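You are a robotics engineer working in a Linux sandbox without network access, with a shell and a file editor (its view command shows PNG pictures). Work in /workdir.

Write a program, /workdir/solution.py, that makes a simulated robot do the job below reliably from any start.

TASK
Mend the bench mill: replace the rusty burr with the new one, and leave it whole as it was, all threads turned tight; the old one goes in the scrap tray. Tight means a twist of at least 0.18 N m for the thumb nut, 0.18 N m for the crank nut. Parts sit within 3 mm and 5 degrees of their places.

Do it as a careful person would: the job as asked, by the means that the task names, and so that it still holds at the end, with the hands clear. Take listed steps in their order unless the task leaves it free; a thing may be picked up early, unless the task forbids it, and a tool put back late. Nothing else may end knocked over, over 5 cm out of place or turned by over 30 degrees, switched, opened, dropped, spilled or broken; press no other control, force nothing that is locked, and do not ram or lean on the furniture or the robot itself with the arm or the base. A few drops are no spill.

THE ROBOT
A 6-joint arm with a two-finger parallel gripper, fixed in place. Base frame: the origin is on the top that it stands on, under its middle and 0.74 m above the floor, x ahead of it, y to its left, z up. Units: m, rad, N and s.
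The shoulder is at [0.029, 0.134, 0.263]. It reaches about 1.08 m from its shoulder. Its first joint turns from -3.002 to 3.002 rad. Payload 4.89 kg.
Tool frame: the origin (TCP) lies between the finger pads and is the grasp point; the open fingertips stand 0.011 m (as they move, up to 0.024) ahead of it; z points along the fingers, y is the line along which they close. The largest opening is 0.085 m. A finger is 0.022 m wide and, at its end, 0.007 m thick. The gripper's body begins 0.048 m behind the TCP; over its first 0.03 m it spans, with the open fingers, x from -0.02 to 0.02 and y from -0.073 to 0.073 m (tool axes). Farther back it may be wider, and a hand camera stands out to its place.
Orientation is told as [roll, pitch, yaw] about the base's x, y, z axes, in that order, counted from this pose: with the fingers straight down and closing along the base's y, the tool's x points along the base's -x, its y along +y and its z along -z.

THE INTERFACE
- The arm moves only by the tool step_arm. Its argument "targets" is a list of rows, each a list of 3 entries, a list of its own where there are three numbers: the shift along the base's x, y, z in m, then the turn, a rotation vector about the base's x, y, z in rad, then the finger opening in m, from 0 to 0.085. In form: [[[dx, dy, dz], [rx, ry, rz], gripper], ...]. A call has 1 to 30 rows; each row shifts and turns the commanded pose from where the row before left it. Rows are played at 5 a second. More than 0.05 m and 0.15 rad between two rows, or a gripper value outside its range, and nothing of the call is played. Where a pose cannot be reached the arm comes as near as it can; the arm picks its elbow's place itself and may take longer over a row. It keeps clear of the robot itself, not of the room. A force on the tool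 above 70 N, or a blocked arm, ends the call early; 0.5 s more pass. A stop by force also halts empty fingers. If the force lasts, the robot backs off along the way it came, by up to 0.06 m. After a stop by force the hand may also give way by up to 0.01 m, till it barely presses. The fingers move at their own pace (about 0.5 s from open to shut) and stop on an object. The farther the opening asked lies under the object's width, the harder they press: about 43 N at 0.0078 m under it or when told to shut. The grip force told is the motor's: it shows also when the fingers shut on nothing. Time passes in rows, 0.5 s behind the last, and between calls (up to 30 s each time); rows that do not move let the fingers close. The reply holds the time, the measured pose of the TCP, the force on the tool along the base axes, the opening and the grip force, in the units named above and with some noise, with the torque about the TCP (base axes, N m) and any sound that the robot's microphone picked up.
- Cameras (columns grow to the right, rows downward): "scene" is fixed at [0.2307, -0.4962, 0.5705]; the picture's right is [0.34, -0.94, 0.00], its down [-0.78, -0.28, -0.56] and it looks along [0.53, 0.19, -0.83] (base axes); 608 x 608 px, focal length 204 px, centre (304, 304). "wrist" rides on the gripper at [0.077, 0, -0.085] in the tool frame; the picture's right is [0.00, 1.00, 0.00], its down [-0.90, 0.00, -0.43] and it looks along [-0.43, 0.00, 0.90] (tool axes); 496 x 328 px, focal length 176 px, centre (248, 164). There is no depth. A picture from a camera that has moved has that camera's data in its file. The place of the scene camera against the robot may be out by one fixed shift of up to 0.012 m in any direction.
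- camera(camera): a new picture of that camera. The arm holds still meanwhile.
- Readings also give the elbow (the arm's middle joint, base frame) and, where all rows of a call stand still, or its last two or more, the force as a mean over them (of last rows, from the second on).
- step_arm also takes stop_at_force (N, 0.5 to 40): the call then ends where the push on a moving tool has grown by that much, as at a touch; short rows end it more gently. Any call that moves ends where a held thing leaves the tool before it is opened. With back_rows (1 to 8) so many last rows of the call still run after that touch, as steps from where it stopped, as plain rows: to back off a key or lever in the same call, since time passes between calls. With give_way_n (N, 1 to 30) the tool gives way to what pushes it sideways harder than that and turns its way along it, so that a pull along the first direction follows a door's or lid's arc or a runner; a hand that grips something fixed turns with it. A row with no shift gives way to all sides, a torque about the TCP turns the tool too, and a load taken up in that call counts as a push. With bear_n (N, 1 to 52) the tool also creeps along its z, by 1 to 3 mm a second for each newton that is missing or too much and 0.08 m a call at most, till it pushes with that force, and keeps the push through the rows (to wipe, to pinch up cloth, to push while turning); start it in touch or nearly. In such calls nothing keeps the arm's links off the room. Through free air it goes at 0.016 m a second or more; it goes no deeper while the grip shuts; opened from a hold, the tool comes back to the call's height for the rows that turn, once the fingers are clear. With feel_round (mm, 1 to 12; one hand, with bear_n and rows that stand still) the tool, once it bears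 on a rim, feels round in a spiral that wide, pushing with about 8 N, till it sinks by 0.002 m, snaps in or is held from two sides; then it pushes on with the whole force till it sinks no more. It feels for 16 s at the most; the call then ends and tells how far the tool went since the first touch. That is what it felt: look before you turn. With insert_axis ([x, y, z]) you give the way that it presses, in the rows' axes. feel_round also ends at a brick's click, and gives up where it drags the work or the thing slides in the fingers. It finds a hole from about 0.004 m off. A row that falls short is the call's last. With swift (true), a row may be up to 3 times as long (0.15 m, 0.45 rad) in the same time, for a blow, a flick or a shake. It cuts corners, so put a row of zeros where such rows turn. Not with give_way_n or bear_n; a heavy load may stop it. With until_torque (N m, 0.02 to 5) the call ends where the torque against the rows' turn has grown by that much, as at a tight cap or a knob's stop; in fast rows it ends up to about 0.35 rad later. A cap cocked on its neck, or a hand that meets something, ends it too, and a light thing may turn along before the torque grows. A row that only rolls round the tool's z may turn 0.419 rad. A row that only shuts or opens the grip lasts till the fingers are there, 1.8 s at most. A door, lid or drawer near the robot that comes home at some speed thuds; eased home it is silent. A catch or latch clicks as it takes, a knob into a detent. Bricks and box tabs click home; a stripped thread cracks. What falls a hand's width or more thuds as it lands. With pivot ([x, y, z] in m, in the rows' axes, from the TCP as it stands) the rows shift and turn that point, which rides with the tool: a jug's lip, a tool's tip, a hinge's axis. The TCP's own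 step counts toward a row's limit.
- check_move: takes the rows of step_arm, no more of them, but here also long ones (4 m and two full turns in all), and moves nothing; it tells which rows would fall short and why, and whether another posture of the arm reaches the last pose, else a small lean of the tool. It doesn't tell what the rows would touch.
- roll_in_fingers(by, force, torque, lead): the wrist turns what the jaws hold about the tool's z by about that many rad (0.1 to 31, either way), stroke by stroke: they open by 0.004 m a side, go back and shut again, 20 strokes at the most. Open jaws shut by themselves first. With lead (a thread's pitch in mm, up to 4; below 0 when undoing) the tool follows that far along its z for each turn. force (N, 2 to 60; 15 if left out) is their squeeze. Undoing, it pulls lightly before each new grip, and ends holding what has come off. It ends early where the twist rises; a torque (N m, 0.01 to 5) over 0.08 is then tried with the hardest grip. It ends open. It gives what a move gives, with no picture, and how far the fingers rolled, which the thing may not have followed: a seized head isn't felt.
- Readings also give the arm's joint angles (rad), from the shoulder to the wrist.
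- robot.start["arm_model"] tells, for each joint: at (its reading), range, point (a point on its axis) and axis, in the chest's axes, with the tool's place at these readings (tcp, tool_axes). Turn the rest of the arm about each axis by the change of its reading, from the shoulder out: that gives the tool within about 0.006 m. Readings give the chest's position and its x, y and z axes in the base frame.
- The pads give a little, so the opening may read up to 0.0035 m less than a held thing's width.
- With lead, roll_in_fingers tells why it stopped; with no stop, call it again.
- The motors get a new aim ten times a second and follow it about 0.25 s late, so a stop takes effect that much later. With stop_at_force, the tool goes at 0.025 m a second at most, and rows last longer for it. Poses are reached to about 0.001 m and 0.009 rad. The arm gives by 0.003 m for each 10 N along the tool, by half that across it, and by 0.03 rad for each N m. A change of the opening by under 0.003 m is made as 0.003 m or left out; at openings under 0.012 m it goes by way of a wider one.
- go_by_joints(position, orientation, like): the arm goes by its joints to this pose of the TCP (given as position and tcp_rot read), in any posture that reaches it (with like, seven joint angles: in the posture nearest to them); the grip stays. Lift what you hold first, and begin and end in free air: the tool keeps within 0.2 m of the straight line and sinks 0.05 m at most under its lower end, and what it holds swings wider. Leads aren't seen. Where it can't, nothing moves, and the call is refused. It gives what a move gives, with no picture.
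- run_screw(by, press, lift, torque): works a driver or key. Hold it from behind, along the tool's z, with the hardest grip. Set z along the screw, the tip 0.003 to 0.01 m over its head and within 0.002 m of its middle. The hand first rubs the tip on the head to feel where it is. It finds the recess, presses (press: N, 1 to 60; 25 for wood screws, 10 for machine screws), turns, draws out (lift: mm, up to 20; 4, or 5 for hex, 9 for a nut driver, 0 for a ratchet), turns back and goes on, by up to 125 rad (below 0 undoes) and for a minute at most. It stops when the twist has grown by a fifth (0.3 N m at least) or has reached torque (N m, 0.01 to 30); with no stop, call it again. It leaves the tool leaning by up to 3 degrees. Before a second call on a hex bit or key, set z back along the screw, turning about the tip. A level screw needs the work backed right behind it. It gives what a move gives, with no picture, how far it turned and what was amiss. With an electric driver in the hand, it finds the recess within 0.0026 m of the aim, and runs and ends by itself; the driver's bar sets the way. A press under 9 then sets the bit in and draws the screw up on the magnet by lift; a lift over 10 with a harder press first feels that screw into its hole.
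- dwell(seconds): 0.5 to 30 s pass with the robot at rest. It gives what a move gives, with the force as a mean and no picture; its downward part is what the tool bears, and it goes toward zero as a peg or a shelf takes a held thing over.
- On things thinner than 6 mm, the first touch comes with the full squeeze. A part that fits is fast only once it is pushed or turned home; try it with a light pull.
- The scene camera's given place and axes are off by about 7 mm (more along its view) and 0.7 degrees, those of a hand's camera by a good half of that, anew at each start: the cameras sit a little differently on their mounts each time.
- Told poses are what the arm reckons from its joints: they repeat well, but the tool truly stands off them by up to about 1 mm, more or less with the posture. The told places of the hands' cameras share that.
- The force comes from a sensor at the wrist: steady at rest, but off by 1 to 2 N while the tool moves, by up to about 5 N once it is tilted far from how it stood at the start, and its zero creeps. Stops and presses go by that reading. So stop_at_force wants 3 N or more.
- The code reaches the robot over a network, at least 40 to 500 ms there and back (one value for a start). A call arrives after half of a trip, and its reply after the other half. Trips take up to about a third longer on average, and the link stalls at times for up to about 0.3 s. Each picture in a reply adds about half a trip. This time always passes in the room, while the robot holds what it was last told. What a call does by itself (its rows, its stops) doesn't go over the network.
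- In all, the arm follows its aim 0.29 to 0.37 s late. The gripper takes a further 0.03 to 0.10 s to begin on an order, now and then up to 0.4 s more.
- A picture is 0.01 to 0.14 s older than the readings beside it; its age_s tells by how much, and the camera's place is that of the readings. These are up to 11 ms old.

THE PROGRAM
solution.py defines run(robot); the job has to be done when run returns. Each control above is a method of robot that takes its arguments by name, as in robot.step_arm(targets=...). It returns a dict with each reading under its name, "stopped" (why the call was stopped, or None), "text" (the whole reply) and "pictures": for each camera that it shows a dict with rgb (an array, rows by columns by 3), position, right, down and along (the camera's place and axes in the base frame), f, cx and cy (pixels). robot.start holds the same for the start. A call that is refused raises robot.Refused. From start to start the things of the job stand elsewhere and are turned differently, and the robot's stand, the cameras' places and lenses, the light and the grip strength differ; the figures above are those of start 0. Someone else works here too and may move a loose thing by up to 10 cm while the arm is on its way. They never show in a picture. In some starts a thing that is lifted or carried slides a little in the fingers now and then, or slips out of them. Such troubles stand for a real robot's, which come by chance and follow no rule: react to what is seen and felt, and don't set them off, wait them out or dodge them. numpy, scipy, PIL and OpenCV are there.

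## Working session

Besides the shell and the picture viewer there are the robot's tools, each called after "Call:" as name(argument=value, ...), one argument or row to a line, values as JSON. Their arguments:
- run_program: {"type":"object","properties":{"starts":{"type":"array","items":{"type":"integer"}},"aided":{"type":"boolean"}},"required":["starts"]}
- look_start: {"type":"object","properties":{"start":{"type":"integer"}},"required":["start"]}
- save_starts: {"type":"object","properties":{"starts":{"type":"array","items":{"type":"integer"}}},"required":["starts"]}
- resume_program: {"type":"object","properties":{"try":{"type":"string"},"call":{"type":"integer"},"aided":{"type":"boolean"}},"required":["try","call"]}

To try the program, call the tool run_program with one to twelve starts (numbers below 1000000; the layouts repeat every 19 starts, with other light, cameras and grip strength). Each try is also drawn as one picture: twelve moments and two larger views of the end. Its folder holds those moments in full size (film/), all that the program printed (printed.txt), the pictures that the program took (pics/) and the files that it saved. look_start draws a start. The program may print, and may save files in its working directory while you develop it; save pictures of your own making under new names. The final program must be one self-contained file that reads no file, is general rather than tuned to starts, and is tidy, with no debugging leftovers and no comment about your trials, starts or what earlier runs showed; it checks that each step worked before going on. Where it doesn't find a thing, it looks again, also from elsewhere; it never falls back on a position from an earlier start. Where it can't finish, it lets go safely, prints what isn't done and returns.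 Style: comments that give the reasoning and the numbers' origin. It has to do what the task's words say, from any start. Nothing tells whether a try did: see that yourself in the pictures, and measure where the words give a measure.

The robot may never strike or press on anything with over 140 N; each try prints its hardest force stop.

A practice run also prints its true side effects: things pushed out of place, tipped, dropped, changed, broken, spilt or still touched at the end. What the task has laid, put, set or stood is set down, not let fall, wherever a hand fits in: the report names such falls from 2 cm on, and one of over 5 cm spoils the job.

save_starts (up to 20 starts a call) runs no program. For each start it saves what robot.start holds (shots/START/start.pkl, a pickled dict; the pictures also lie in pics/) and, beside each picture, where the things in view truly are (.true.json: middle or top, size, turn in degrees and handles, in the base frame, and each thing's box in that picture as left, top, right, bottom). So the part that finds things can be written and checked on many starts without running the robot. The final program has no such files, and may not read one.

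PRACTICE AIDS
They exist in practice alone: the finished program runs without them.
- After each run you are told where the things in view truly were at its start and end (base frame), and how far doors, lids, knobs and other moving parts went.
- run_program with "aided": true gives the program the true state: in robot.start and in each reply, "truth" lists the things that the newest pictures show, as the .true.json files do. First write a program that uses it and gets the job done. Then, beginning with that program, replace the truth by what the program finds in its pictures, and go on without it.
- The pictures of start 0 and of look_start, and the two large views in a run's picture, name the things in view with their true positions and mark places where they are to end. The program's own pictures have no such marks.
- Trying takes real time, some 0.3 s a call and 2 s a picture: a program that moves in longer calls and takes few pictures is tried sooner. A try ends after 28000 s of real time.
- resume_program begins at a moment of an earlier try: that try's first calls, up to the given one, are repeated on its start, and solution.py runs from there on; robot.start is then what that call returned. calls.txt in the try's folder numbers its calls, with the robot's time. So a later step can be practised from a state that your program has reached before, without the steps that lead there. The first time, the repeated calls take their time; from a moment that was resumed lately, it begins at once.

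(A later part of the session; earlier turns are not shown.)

View /tmp/g0.png

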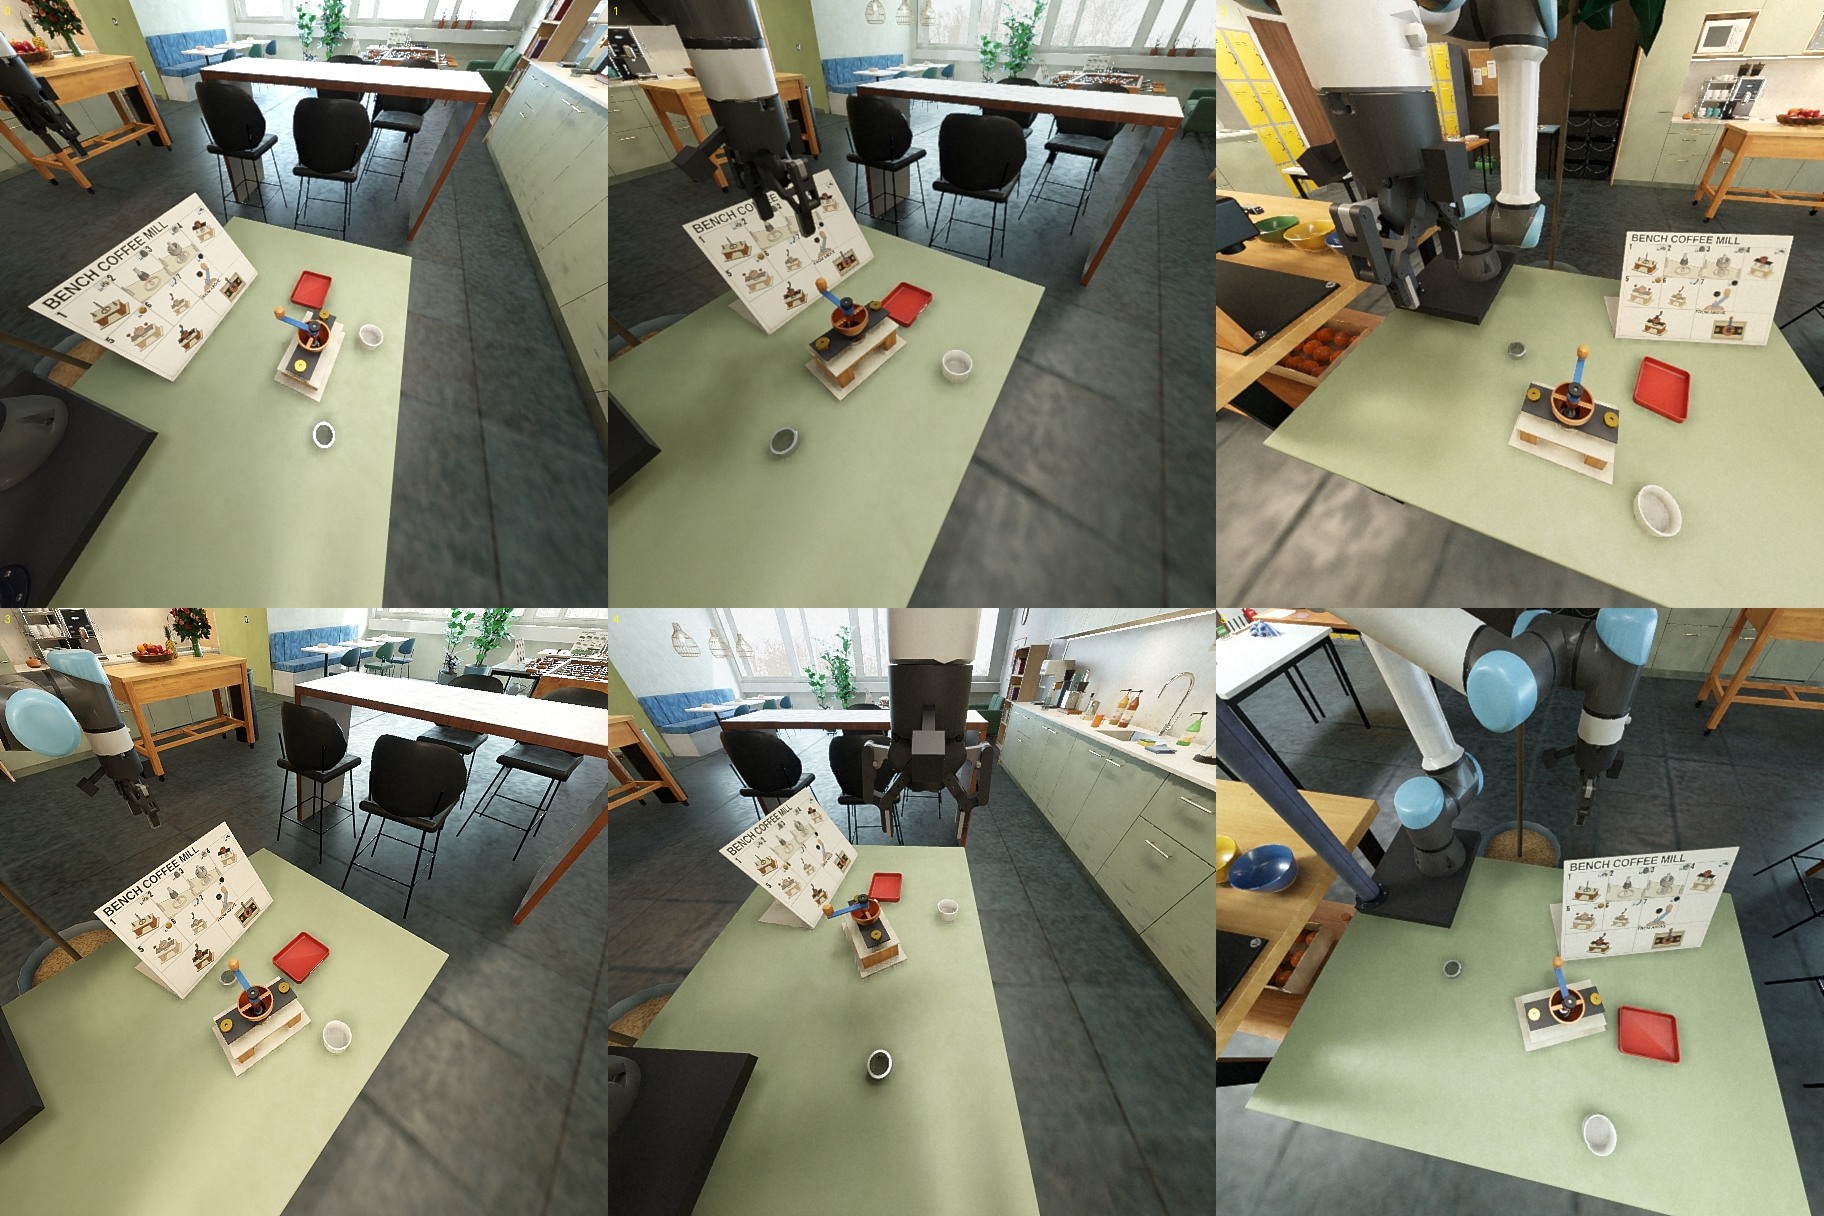

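View /tmp/g1.png

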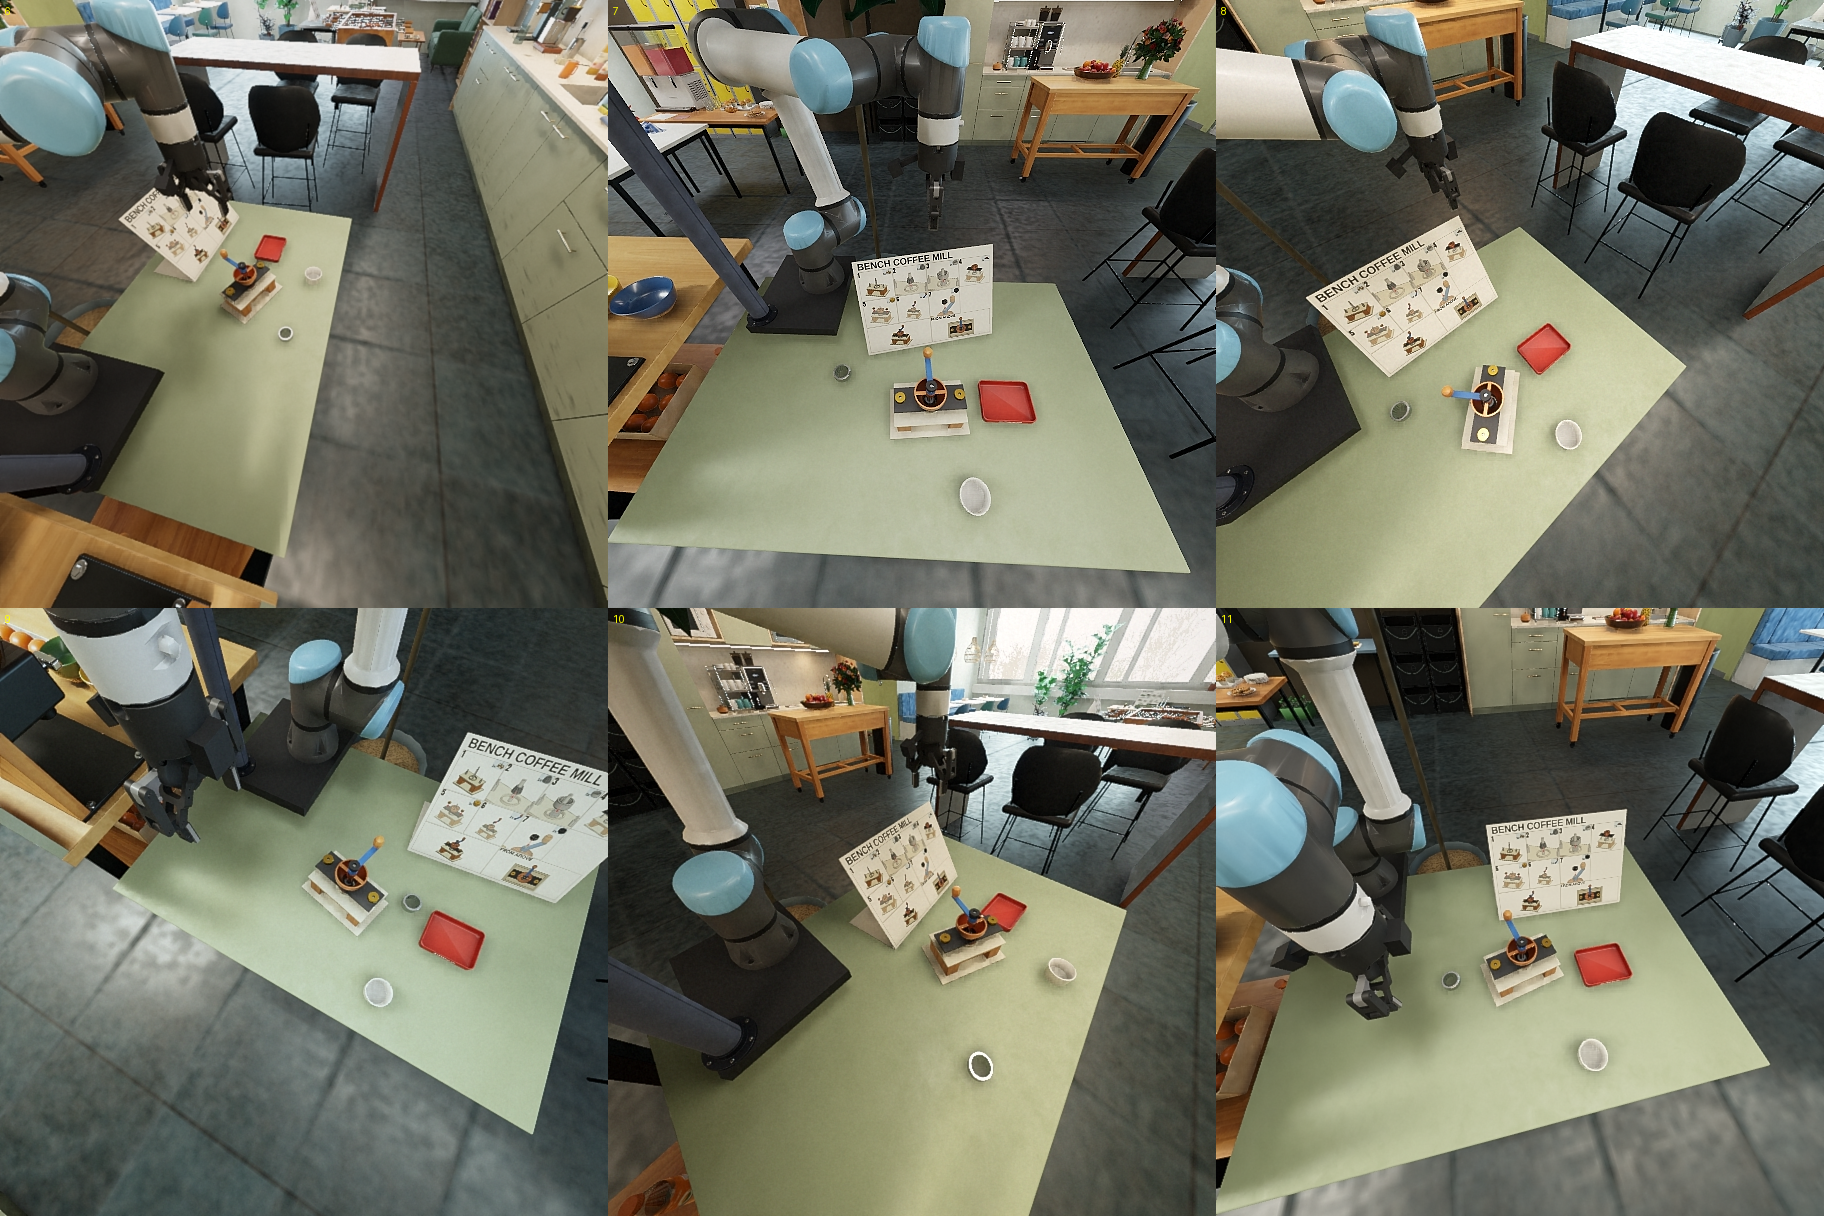

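View /tmp/g2.png

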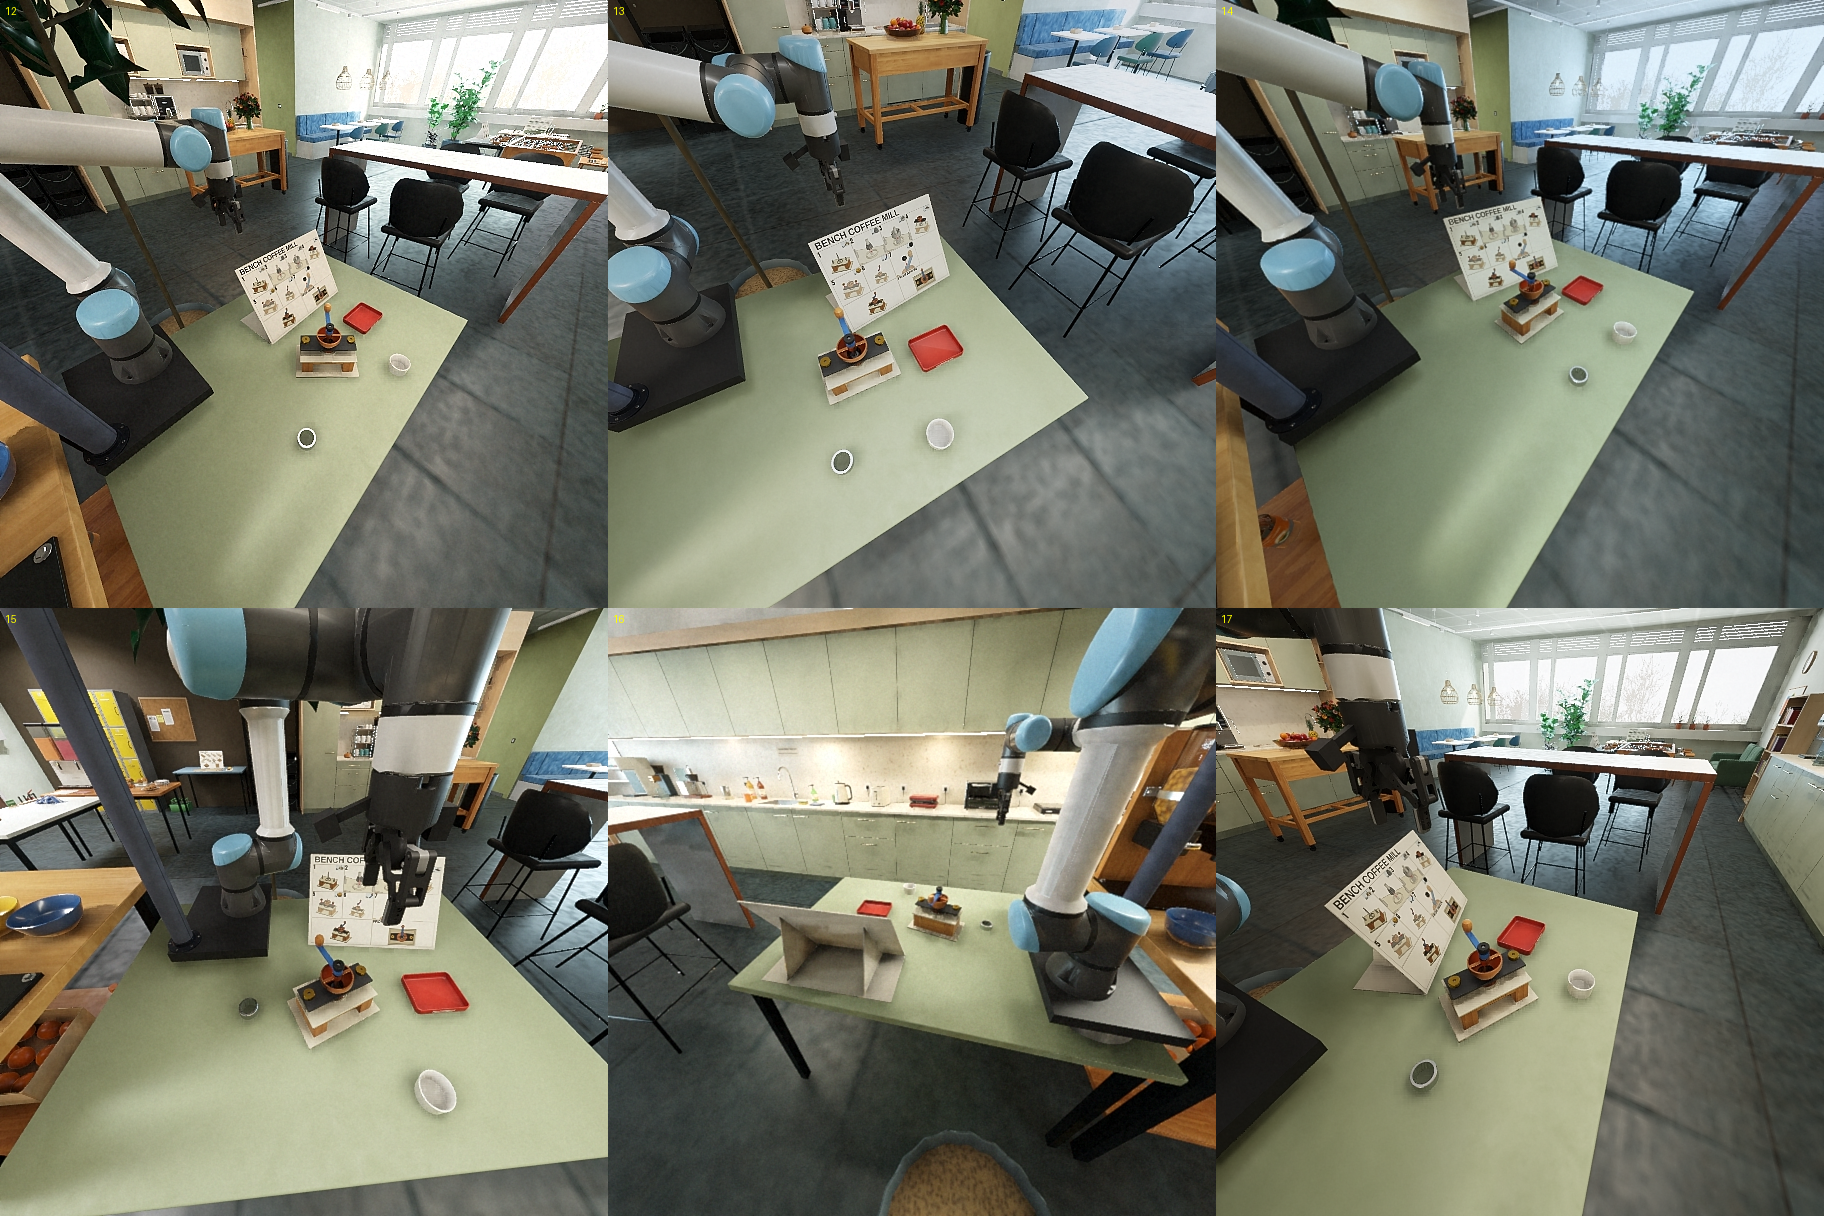

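```bash
mkdir -p /workdir/dev; cd /workdir; cat > dev/base.py <<'EOF'
import numpy as np, pickle
from scipy.spatial.transform import Rotation as Rot
R0 = np.diag([-1.0, 1.0, -1.0])
def rotz(a): return Rot.from_rotvec([0,0,a]).as_matrix()
class Arm:
    def __init__(s, robot):
        s.robot = robot; s.r = robot.start; s.grip = min(0.085, robot.start['width']); s.n=0
    @property
    def p(s): return np.array(s.r['position'], float)
    @property
    def R(s): return Rot.from_euler('xyz', s.r['tcp_rot'])
    def log(s, tag):
        r=s.r
        print(tag, 't=%.1f'%r['time_s'], r['position'], r['tcp_rot'], 'F',r['contact_force'], 'M',r['moment'], 'w',r['width'], 'g',r['grasp_force'], r['stopped'])
    def step(s, rows, **kw):
        rows=[[list(map(float,a)),list(map(float,b)),float(g)] for a,b,g in rows]
        s.r = s.robot.step_arm(targets=rows, **kw); return s.r
    def go(s, p, rpy=None, grip=None, v=0.04, w=0.14, **kw):
        if grip is not None: s.grip=grip
        d=np.array(p,float)-s.p
        rv=np.zeros(3) if rpy is None else (Rot.from_euler('xyz',rpy)*s.R.inv()).as_rotvec()
        n=int(max(1,np.ceil(np.linalg.norm(d)/v),np.ceil(np.linalg.norm(rv)/w)))
        k=n
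        while k>0:
            m=min(k,30); s.step([(d/n,rv/n,s.grip)]*m, **kw); k-=m
            if s.r['stopped']: break
        return s.r
    def hold(s,g,n=1):
        s.grip=g; return s.step([([0,0,0],[0,0,0],g)]*n)
    def pic(s, name, cam='wrist'):
        r=s.robot.camera(camera=cam)
        pickle.dump(r, open(f'{name}.pkl','wb')); return r
def thing(tr,name):
    tr = tr['things'] if isinstance(tr,dict) else tr
    return [o for o in tr if o['name']==name]
EOF
cat > dev/e1.py <<'EOF'
def run(robot):
    a=Arm(robot)
    tr=robot.start['truth']
    m=thing(tr,'bench mill')[0]; c=np.array(m['centre']); yaw=np.radians(m['yaw'])
    b=np.array(thing(tr,'burr')[0]['centre'])
    a.go([a.p[0],a.p[1],0.38]); print(a.r.keys()); print(a.r['text']); print(a.r['pictures'].keys())
    a.go([c[0],c[1],0.35],[0,0,yaw]); a.log('above'); a.pic('m0')
    for i,dy in enumerate([0,np.pi/2,-np.pi/2]):
        a.go([c[0],c[1],0.22],[0,0,yaw+dy]); a.log('m'); a.pic(f'm{i+1}')
        if i==1: a.go([c[0],c[1],0.22],[0,0,yaw])
    # side view from -v
    a.go([c[0],c[1],0.25],[0,0,yaw]); a.go([c[0],c[1],0.25],[0,0,yaw+np.pi/2])
    v=rotz(yaw)@[0,1,0]
    a.go(c*[1,1,0]-v*0.12+[0,0,0.25]); 
    a.go(c*[1,1,0]-v*0.085+[0,0,0.09],[0,-0.5,yaw+np.pi/2]); a.log('side'); a.pic('side')
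    a.go(c*[1,1,0]-v*0.12+[0,0,0.25],[0,0,yaw+np.pi/2]); 
    a.go([b[0],b[1],0.25],[0,0,0]); a.go([b[0],b[1],0.04]); a.log('burr'); a.pic('b0')
    a.go([b[0]+0.06,b[1],0.02]); a.log('burr'); a.pic('b1')
    a.go([b[0],b[1],0.3],[0,0,np.pi/2])
    l=np.array(thing(tr,'leaflet')[0]['centre']); ly=np.radians(thing(tr,'leaflet')[0]['yaw'])
    for i,du in enumerate([-0.1,0.1]):
        q=l+rotz(ly)@[du,-0.12,0]; 
        a.go([q[0],q[1],0.3],[0,-0.7,ly+np.pi/2]); a.go([q[0],q[1],0.2]); a.log('leaf'); a.pic(f'l{i}'); a.go([q[0],q[1],0.3])
    print(a.r['truth'])
EOF
cat dev/base.py dev/e1.py > solution.py
```

```text
(no output)
```

Call:
run_program(
  starts=[8],
  aided=true,
)

```text
start 8: the program ran to its end; ended at 55 s after 30 calls; force stops 0; side effects: none; picture: runs/002_start8/film.png
truly, at the start (base frame, m): bench mill middle [0.426, -0.368, 0.089], turned 45.0 degrees; grinding cone middle [0.426, -0.367, 0.086], turned 45.0 degrees; burr middle [0.228, -0.217, 0.011], turned 166.0 degrees; copper hopper middle [0.426, -0.367, 0.123], turned 45.0 degrees; mill crank middle [0.396, -0.338, 0.172], turned 135.0 degrees; thumb nut middle [0.375, -0.419, 0.112], turned 45.0 degrees; thumb nut middle [0.477, -0.316, 0.112], turned 45.0 degrees; crank nut middle [0.426, -0.368, 0.174], turned 45.0 degrees; burr scrap top [0.652, -0.33, 0.004], turned 0.0 degrees; leaflet middle [0.444, 0.002, 0.133], turned 3.0 degrees
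truly, at the end (base frame, m): bench mill middle [0.426, -0.368, 0.089], turned 45.0 degrees; grinding cone middle [0.426, -0.367, 0.086], turned 45.0 degrees; burr middle [0.228, -0.217, 0.011], turned 166.0 degrees; copper hopper middle [0.426, -0.367, 0.123], turned 45.0 degrees; mill crank middle [0.396, -0.338, 0.172], turned 135.0 degrees; thumb nut middle [0.375, -0.419, 0.112], turned 45.0 degrees; thumb nut middle [0.477, -0.316, 0.112], turned 45.0 degrees; crank nut middle [0.426, -0.368, 0.174], turned 45.0 degrees; burr scrap top [0.652, -0.33, 0.004], turned 0.0 degrees; leaflet middle [0.489, -0.024, 0.133], turned 6.0 degrees; scrap tray middle [0.652, -0.33, 0.013], turned 0.0 degrees
.0, 0.1] M [0.0, 0.03, 0.01] w 0.0851 g 0.0 None
m t=7.0 [0.4258, -0.3677, 0.2202] [-0.002, 0.0, 0.789] F [0.1, -0.2, 0.2] M [0.02, 0.01, 0.02] w 0.0851 g 0.1 None
m t=10.7 [0.4276, -0.3665, 0.2199] [0.007, 0.005, 2.021] F [-0.4, -0.2, -0.2] M [0.03, -0.05, 0.02] w 0.0851 g 0.1 None
m t=17.6 [0.4264, -0.368, 0.2197] [0.002, 0.0, -0.786] F [0.3, -0.2, -0.1] M [0.01, 0.04, 0.01] w 0.0851 g 0.0 None
side t=27.8 [0.5079, -0.4467, 0.2177] [0.028, -0.094, 2.067] F [-0.2, -0.3, 0.3] M [0.03, -0.03, 0.01] w 0.0851 g 0.1 None
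burr t=36.1 [0.2277, -0.2165, 0.0637] [0.001, 0.005, 0.0] F [0.1, -0.1, 0.2] M [0.0, 0.01, 0.02] w 0.0851 g 0.1 None
burr t=38.1 [0.2885, -0.2175, 0.0201] [0.002, 0.007, -0.001] F [0.1, 0.0, 0.4] M [-0.01, 0.0, 0.01] w 0.0851 g 0.0 None
leaf t=46.1 [0.3509, -0.1234, 0.1997] [-0.002, -0.703, 1.628] F [0.3, -1.0, 0.1] M [0.1, 0.08, 0.02] w 0.0851 g 0.1 None
leaf t=52.3 [0.5499, -0.1124, 0.1998] [-0.002, -0.707, 1.625] F [0.1, -1.3, -0.1] M [0.16, 0.06, -0.01] w 0.0851 g 0.1 None
[{'name': 'bench mill', 'centre': [0.426, -0.368, 0.089], 'size': [0.208, 0.132, 0.178], 'yaw': 45.0, 'tilt': 0, 'foot_top_z': [0.0, 0.178]}, {'name': 'grinding cone', 'centre': [0.426, -0.367, 0.086], 'size': [0.03, 0.03, 0.02], 'yaw': 45.0, 'tilt': 0, 'foot_top_z': [0.076, 0.096]}, {'name': 'burr', 'centre': [0.228, -0.217, 0.011], 'size': [0.05, 0.05, 0.022], 'yaw': 166.0, 'tilt': 0, 'foot_top_z': [0.0, 0.022]}, {'name': 'copper hopper', 'centre': [0.426, -0.367, 0.123], 'size': [0.176, 0.076, 0.05], 'yaw': 45.0, 'tilt': 0, 'foot_top_z': [0.098, 0.148]}, {'name': 'mill crank', 'centre': [0.396, -0.338, 0.172], 'size': [0.107, 0.024, 0.037], 'yaw': 135.0, 'tilt': 0, 'foot_top_z': [0.154, 0.191]}, {'name': 'thumb nut', 'centre': [0.375, -0.419, 0.112], 'size': [0.026, 0.026, 0.016], 'yaw': 45.0, 'tilt': 0, 'foot_top_z': [0.104, 0.12]}, {'name': 'thumb nut', 'centre': [0.477, -0.316, 0.112], 'size': [0.026, 0.026, 0.016], 'yaw': 45.0, 'tilt': 0, 'foot_top_z': [0.104, 0.12]}, {'name': 'crank nut', 'centre': [0.426, -0.368, 0.174], 'size': [0.026, 0.026, 0.016], 'yaw': 45.0, 'tilt': 0, 'foot_top_z': [0.166, 0.182]}, {'name': 'burr scrap', 'top': [0.652, -0.33, 0.004], 'size': [0.134, 0.104], 'yaw': 0.0}, {'name': 'leaflet', 'centre': [0.489, -0.024, 0.133], 'size': [0.42, 0.193, 0.265], 'yaw': 6.0, 'tilt':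 0, 'foot_top_z': [0.0, 0.265]}, {'name': 'scrap tray', 'centre': [0.652, -0.33, 0.013], 'size': [0.14, 0.11, 0.025], 'yaw': 0.0, 'tilt': 0, 'foot_top_z': [0.0, 0.025]}]
```

```bash
cd /workdir/runs/002_start8; ls . pics film; head -30 printed.txt; cat calls.txt | cut -c1-250
```

```text
.:
b0.pkl
b1.pkl
calls.txt
film
film.png
l0.pkl
l1.pkl
m0.pkl
m1.pkl
m2.pkl
m3.pkl
pics
printed.txt
side.pkl
solution.py

film:
00_0s.png
01_5s.png
02_11s.png
03_11s.png
04_18s.png
05_25s.png
06_34s.png
07_42s.png
08_48s.png
09_48s.png
10_54s.png
11_55s.png

pics:
000_scene.json
000_scene.png
000_wrist.json
000_wrist.png
003_wrist.json
003_wrist.png
006_wrist.json
006_wrist.png
009_wrist.json
009_wrist.png
013_wrist.json
013_wrist.png
019_wrist.json
019_wrist.png
024_wrist.json
024_wrist.png
026_wrist.json
026_wrist.png
031_wrist.json
031_wrist.png
036_wrist.json
036_wrist.png
dict_keys(['stopped', 'text', 'time_s', 'position', 'tcp_rot', 'contact_force', 'moment', 'width', 'grasp_force', 'joint angles', 'elbow', "joints allow a turn about the tool's z of", 'chest position', 'chest axes', 'truth', 'pictures'])
time_s: 1.1
position: [0.6147, 0.0464, 0.3801]
tcp_rot: [0.0, -0.002, 0.0]
contact_force: [-0.4, -0.1, 0.3]
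moment: [0.01, -0.05, 0.0]
width: 0.0851
grasp_force: 0.0
joint angles: [-0.159, 0.124, 0.0, 1.607, 1.733, 1.571, -0.161]
elbow: [0.1131, -0.001, 0.685]
joints allow a turn about the tool's z of: [3.142, -2.793]
chest position: [-0.0, 0.0, 0.2629]
chest axes: [[1.0, 0.0, 0.0], [0.0, 1.0, 0.0], [0.0, 0.0, 1.0]]
dict_keys([])
above t=4.6 [0.4258, -0.3681, 0.3501] [0.003, 0.0, 0.782] F [0.1, 0.0, 0.1] M [0.0, 0.03, 0.01] w 0.0851 g 0.0 None
m t=7.0 [0.4258, -0.3677, 0.2202] [-0.002, 0.0, 0.789] F [0.1, -0.2, 0.2] M [0.02, 0.01, 0.02] w 0.0851 g 0.1 None
m t=10.7 [0.4276, -0.3665, 0.2199] [0.007, 0.005, 2.021] F [-0.4, -0.2, -0.2] M [0.03, -0.05, 0.02] w 0.0851 g 0.1 None
m t=17.6 [0.4264, -0.368, 0.2197] [0.002, 0.0, -0.786] F [0.3, -0.2, -0.1] M [0.01, 0.04, 0.01] w 0.0851 g 0.0 None
side t=27.8 [0.5079, -0.4467, 0.2177] [0.028, -0.094, 2.067] F [-0.2, -0.3, 0.3] M [0.03, -0.03, 0.01] w 0.0851 g 0.1 None
burr t=36.1 [0.2277, -0.2165, 0.0637] [0.001, 0.005, 0.0] F [0.1, -0.1, 0.2] M [0.0, 0.01, 0.02] w 0.0851 g 0.1 None
burr t=38.1 [0.2885, -0.2175, 0.0201] [0.002, 0.007, -0.001] F [0.1, 0.0, 0.4] M [-0.01, 0.0, 0.01] w 0.0851 g 0.0 None
leaf t=46.1 [0.3509, -0.1234, 0.1997] [-0.002, -0.703, 1.628] F [0.3, -1.0, 0.1] M [0.1, 0.08, 0.02] w 0.0851 g 0.1 None
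leaf t=52.3 [0.5499, -0.1124, 0.1998] [-0.002, -0.707, 1.625] F [0.1, -1.3, -0.1] M [0.16, 0.06, -0.01] w 0.0851 g 0.1 None
[{'name': 'bench mill', 'centre': [0.426, -0.368, 0.089], 'size': [0.208, 0.132, 0.178], 'yaw': 45.0, 'tilt': 0, 'foot_top_z': [0.0, 0.178]}, {'name': 'grinding cone', 'centre': [0.426, -0.367, 0.086], 'size': [0.03, 0.03, 0.02], 'yaw': 45.0, 'tilt': 0, 'foot_top_z': [0.076, 0.096]}, {'name': 'burr', 'centre': [0.228, -0.217, 0.011], 'size': [0.05, 0.05, 0.022], 'yaw': 166.0, 'tilt': 0, 'foot_top_z': [0.0, 0.022]}, {'name': 'copper hopper', 'centre': [0.426, -0.367, 0.123], 'size': [0.176, 0.076, 0.05], 'yaw': 45.0, 'tilt': 0, 'foot_top_z': [0.098, 0.148]}, {'name': 'mill crank', 'centre': [0.396, -0.338, 0.172], 'size': [0.107, 0.024, 0.037], 'yaw': 135.0, 'tilt': 0, 'foot_top_z': [0.154, 0.191]}, {'name': 'thumb nut', 'centre': [0.375, -0.419, 0.112], 'size': [0.026, 0.026, 0.016], 'yaw': 45.0, 'tilt': 0, 'foot_top_z': [0.104, 0.12]}, {'name': 'thumb nut', 'centre': [0.477, -0.316, 0.112], 'size': [0.026, 0.026, 0.016], 'yaw': 45.0, 'tilt': 0, 'foot_top_z': [0.104, 0.12]}, {'name': 'crank nut', 'centre': [0.426, -0.368, 0.174], 'size': [0.026, 0.026, 0.016], 'yaw': 45.0, 'tilt': 0, 'foot_top_z': [0.166, 0.182]}, {'name': 'burr scrap', 'top': [0.652, -0.33, 0.004], 'size': [0.134, 0.104], 'yaw': 0.0}, {'name': 'leaflet', 'centre': [0.489, -0.024, 0.133], 'size': [0.42, 0.193, 0.265], 'yaw': 6.0, 'tilt': 0, 'foot_top_z': [0.0, 0.265]}, {'name': 'scrap tray', 'centre': [0.652, -0.33, 0.013], 'size': [0.14, 0.11, 0.025], 'yaw': 0.0, 'tilt': 0, 'foot_top_z': [0.0, 0.025]}]
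1 1.1 s step_arm
2 4.6 s step_arm
3 5.0 s camera
4 7.0 s step_arm
5 7.4 s camera
6 10.7 s step_arm
7 11.0 s camera
8 14.1 s step_arm
9 17.6 s step_arm
10 18.0 s camera
11 21.6 s step_arm
12 24.7 s step_arm
13 26.3 s step_arm
14 27.8 s step_arm
15 28.2 s camera
16 29.6 s step_arm
17 33.8 s step_arm
18 36.1 s step_arm
19 36.5 s camera
20 38.1 s step_arm
21 38.5 s camera
22 42.2 s step_arm
23 44.4 s step_arm
24 46.1 s step_arm
25 46.5 s camera
26 48.4 s step_arm
27 50.6 s step_arm
28 52.3 s step_arm
29 52.7 s camera
30 54.5 s step_arm
```

```bash
cd /workdir; cat > dev/mont.py <<'EOF'
import sys
from PIL import Image, ImageDraw
def mont(files,out,cols=2,scale=2,crop=None):
    ims=[]
    for f in files:
        im=Image.open(f).convert('RGB')
        if crop: im=im.crop(crop)
        im=im.resize((int(im.width*scale),int(im.height*scale)),Image.LANCZOS)
        ImageDraw.Draw(im).text((3,3),'/'.join(f.split('/')[-3:]),fill='yellow'); ims.append(im)
    w=max(i.width for i in ims);h=max(i.height for i in ims)
    W=Image.new('RGB',(w*cols,h*((len(ims)+cols-1)//cols)))
    for k,im in enumerate(ims): W.paste(im,(w*(k%cols),h*(k//cols)))
    W.save(out)
if __name__=='__main__':
    crop=None if sys.argv[3]=='-' else tuple(map(int,sys.argv[3].split(',')))
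    mont(sys.argv[4:],'/tmp/m.png',int(sys.argv[1]),float(sys.argv[2]),crop)
EOF
P=runs/002_start8/pics; python3 dev/mont.py 2 1.8 - $P/003_wrist.png $P/006_wrist.png $P/009_wrist.png $P/013_wrist.png $P/024_wrist.png $P/026_wrist.png; cp /tmp/m.png /tmp/m1.png;  python3 dev/mont.py 1 2.4 - $P/031_wrist.png $P/036_wrist.png
```

```text
(no output)
```

View /tmp/m1.png

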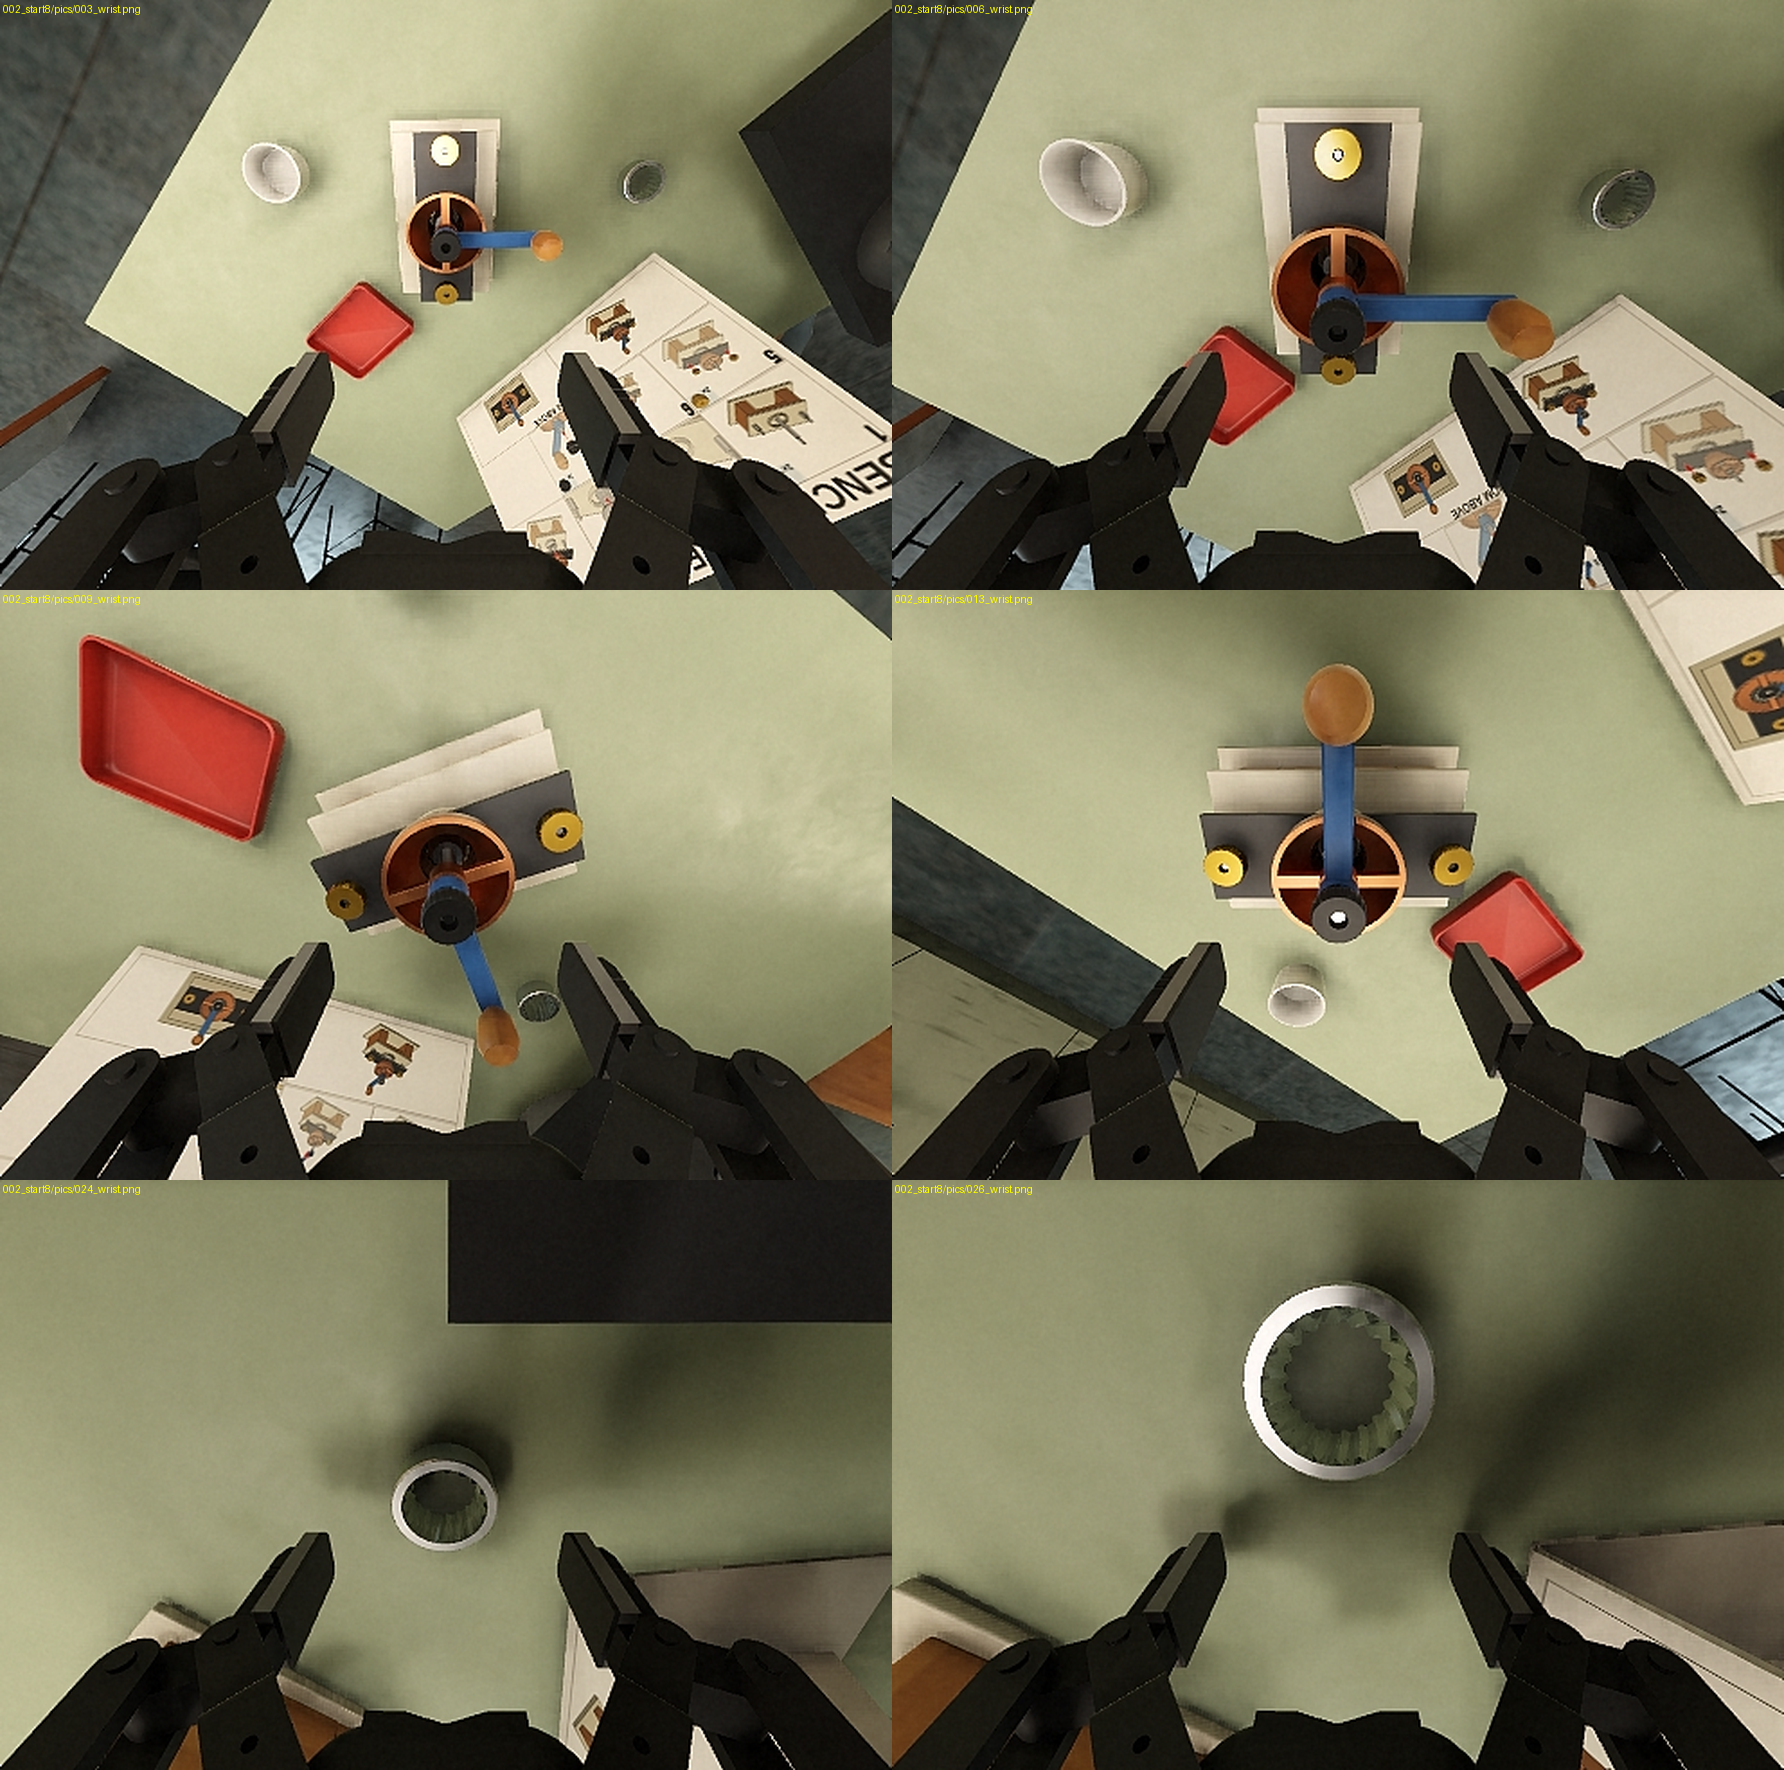

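View /tmp/m.png

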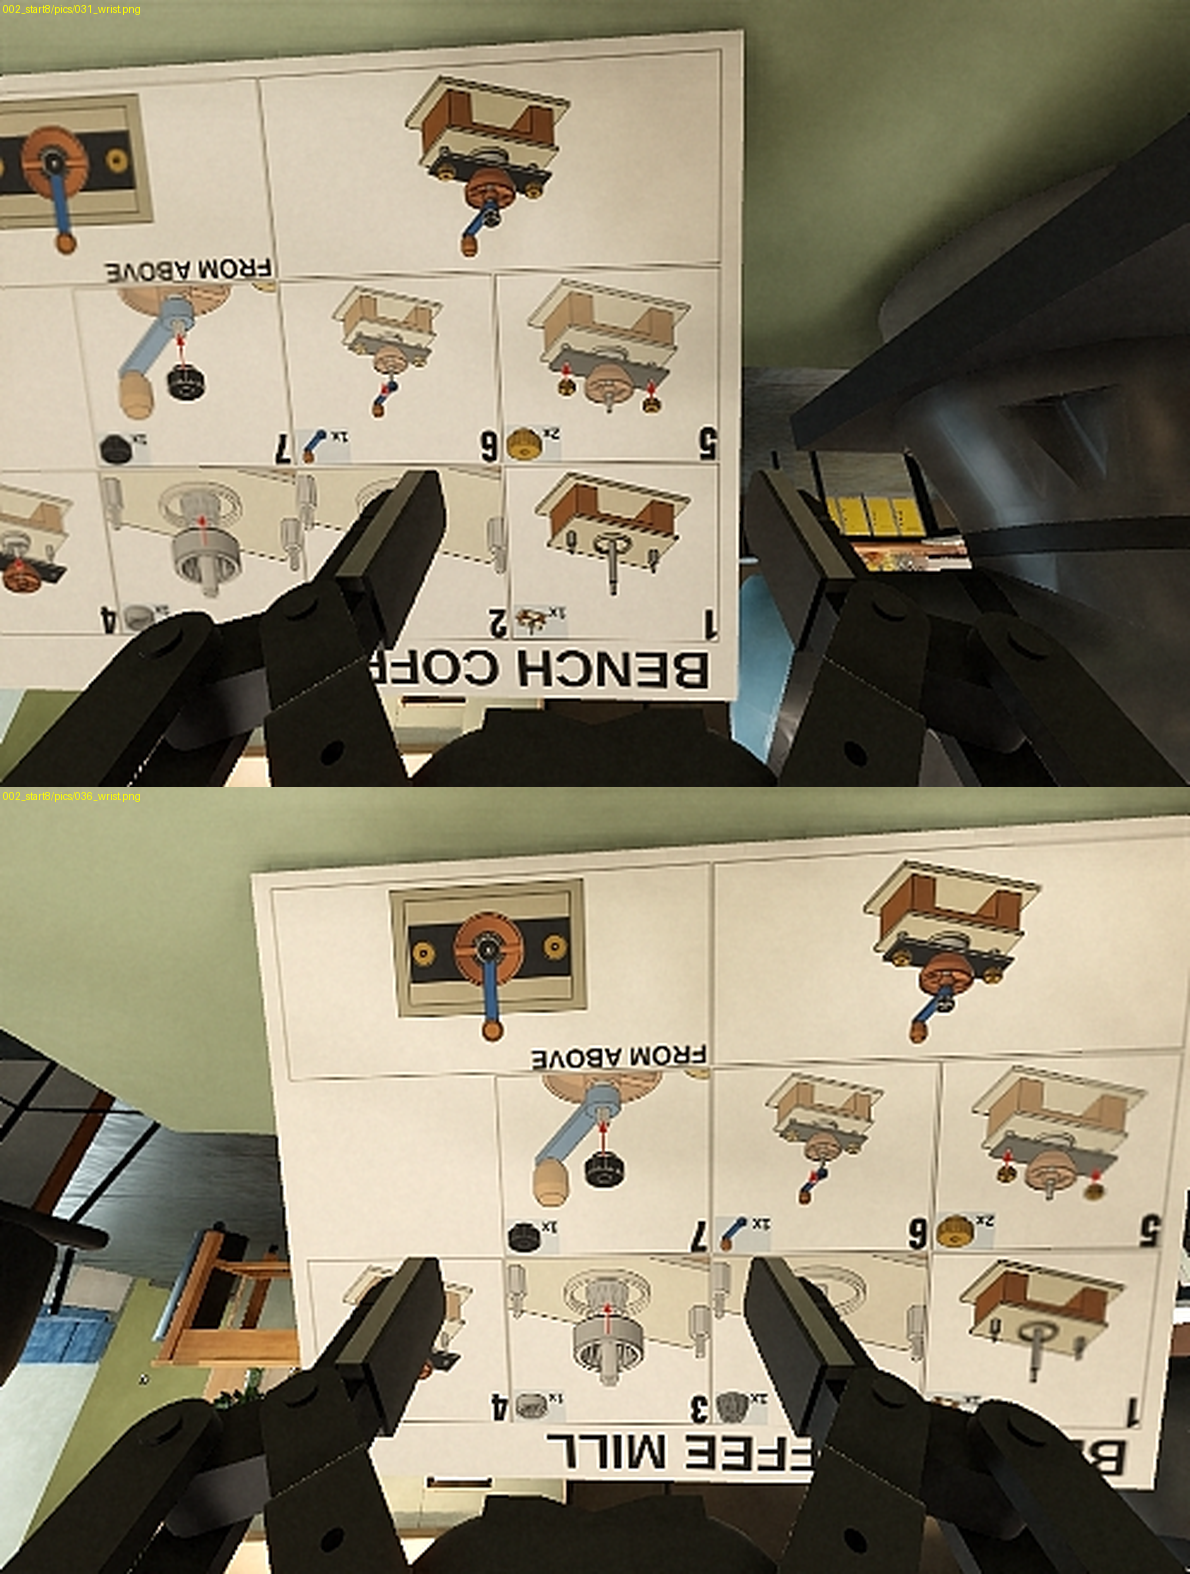

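```bash
cd /workdir; cat > dev/e2.py <<'EOF'
def tr(a,*names):
    for n in names:
        for o in thing(a.r['truth'],n): print('   ',n,o['centre'],o['yaw'],o['tilt'],o['foot_top_z'])
def run(robot):
    a=Arm(robot)
    t=robot.start['truth']
    m=thing(t,'bench mill')[0]; c=np.array(m['centre']); yaw=np.radians(m['yaw'])
    a.go([a.p[0],a.p[1],0.38])
    a.go([c[0],c[1],0.35],[0,0,yaw],grip=0.045); 
    a.go([c[0],c[1],0.21],[0,0,yaw]); a.go([c[0],c[1],0.192],[0,0,yaw],stop_at_force=6); a.log('at'); a.pic('p'); tr(a,'crank nut')
    for k in range(8):
        a.r=robot.roll_in_fingers(by=-3.14,force=20,lead=-1.5)
        print(a.r['text'].split('joint angles')[0].replace('\n',' | ')); print([ (k,v) for k,v in a.r.items() if k not in ('text','truth','pictures','position','tcp_rot','chest axes','elbow','chest position','moment','contact_force')])
        a.r=a.pic('p'); tr(a,'crank nut','mill crank','bench mill')
        if a.r['grasp_force']>3: break
    a.go(a.p+[0,0,0.04]); a.log('up'); a.r=a.pic('p'); tr(a,'crank nut')
EOF
cat dev/base.py dev/e2.py > solution.py
```

```text
(no output)
```

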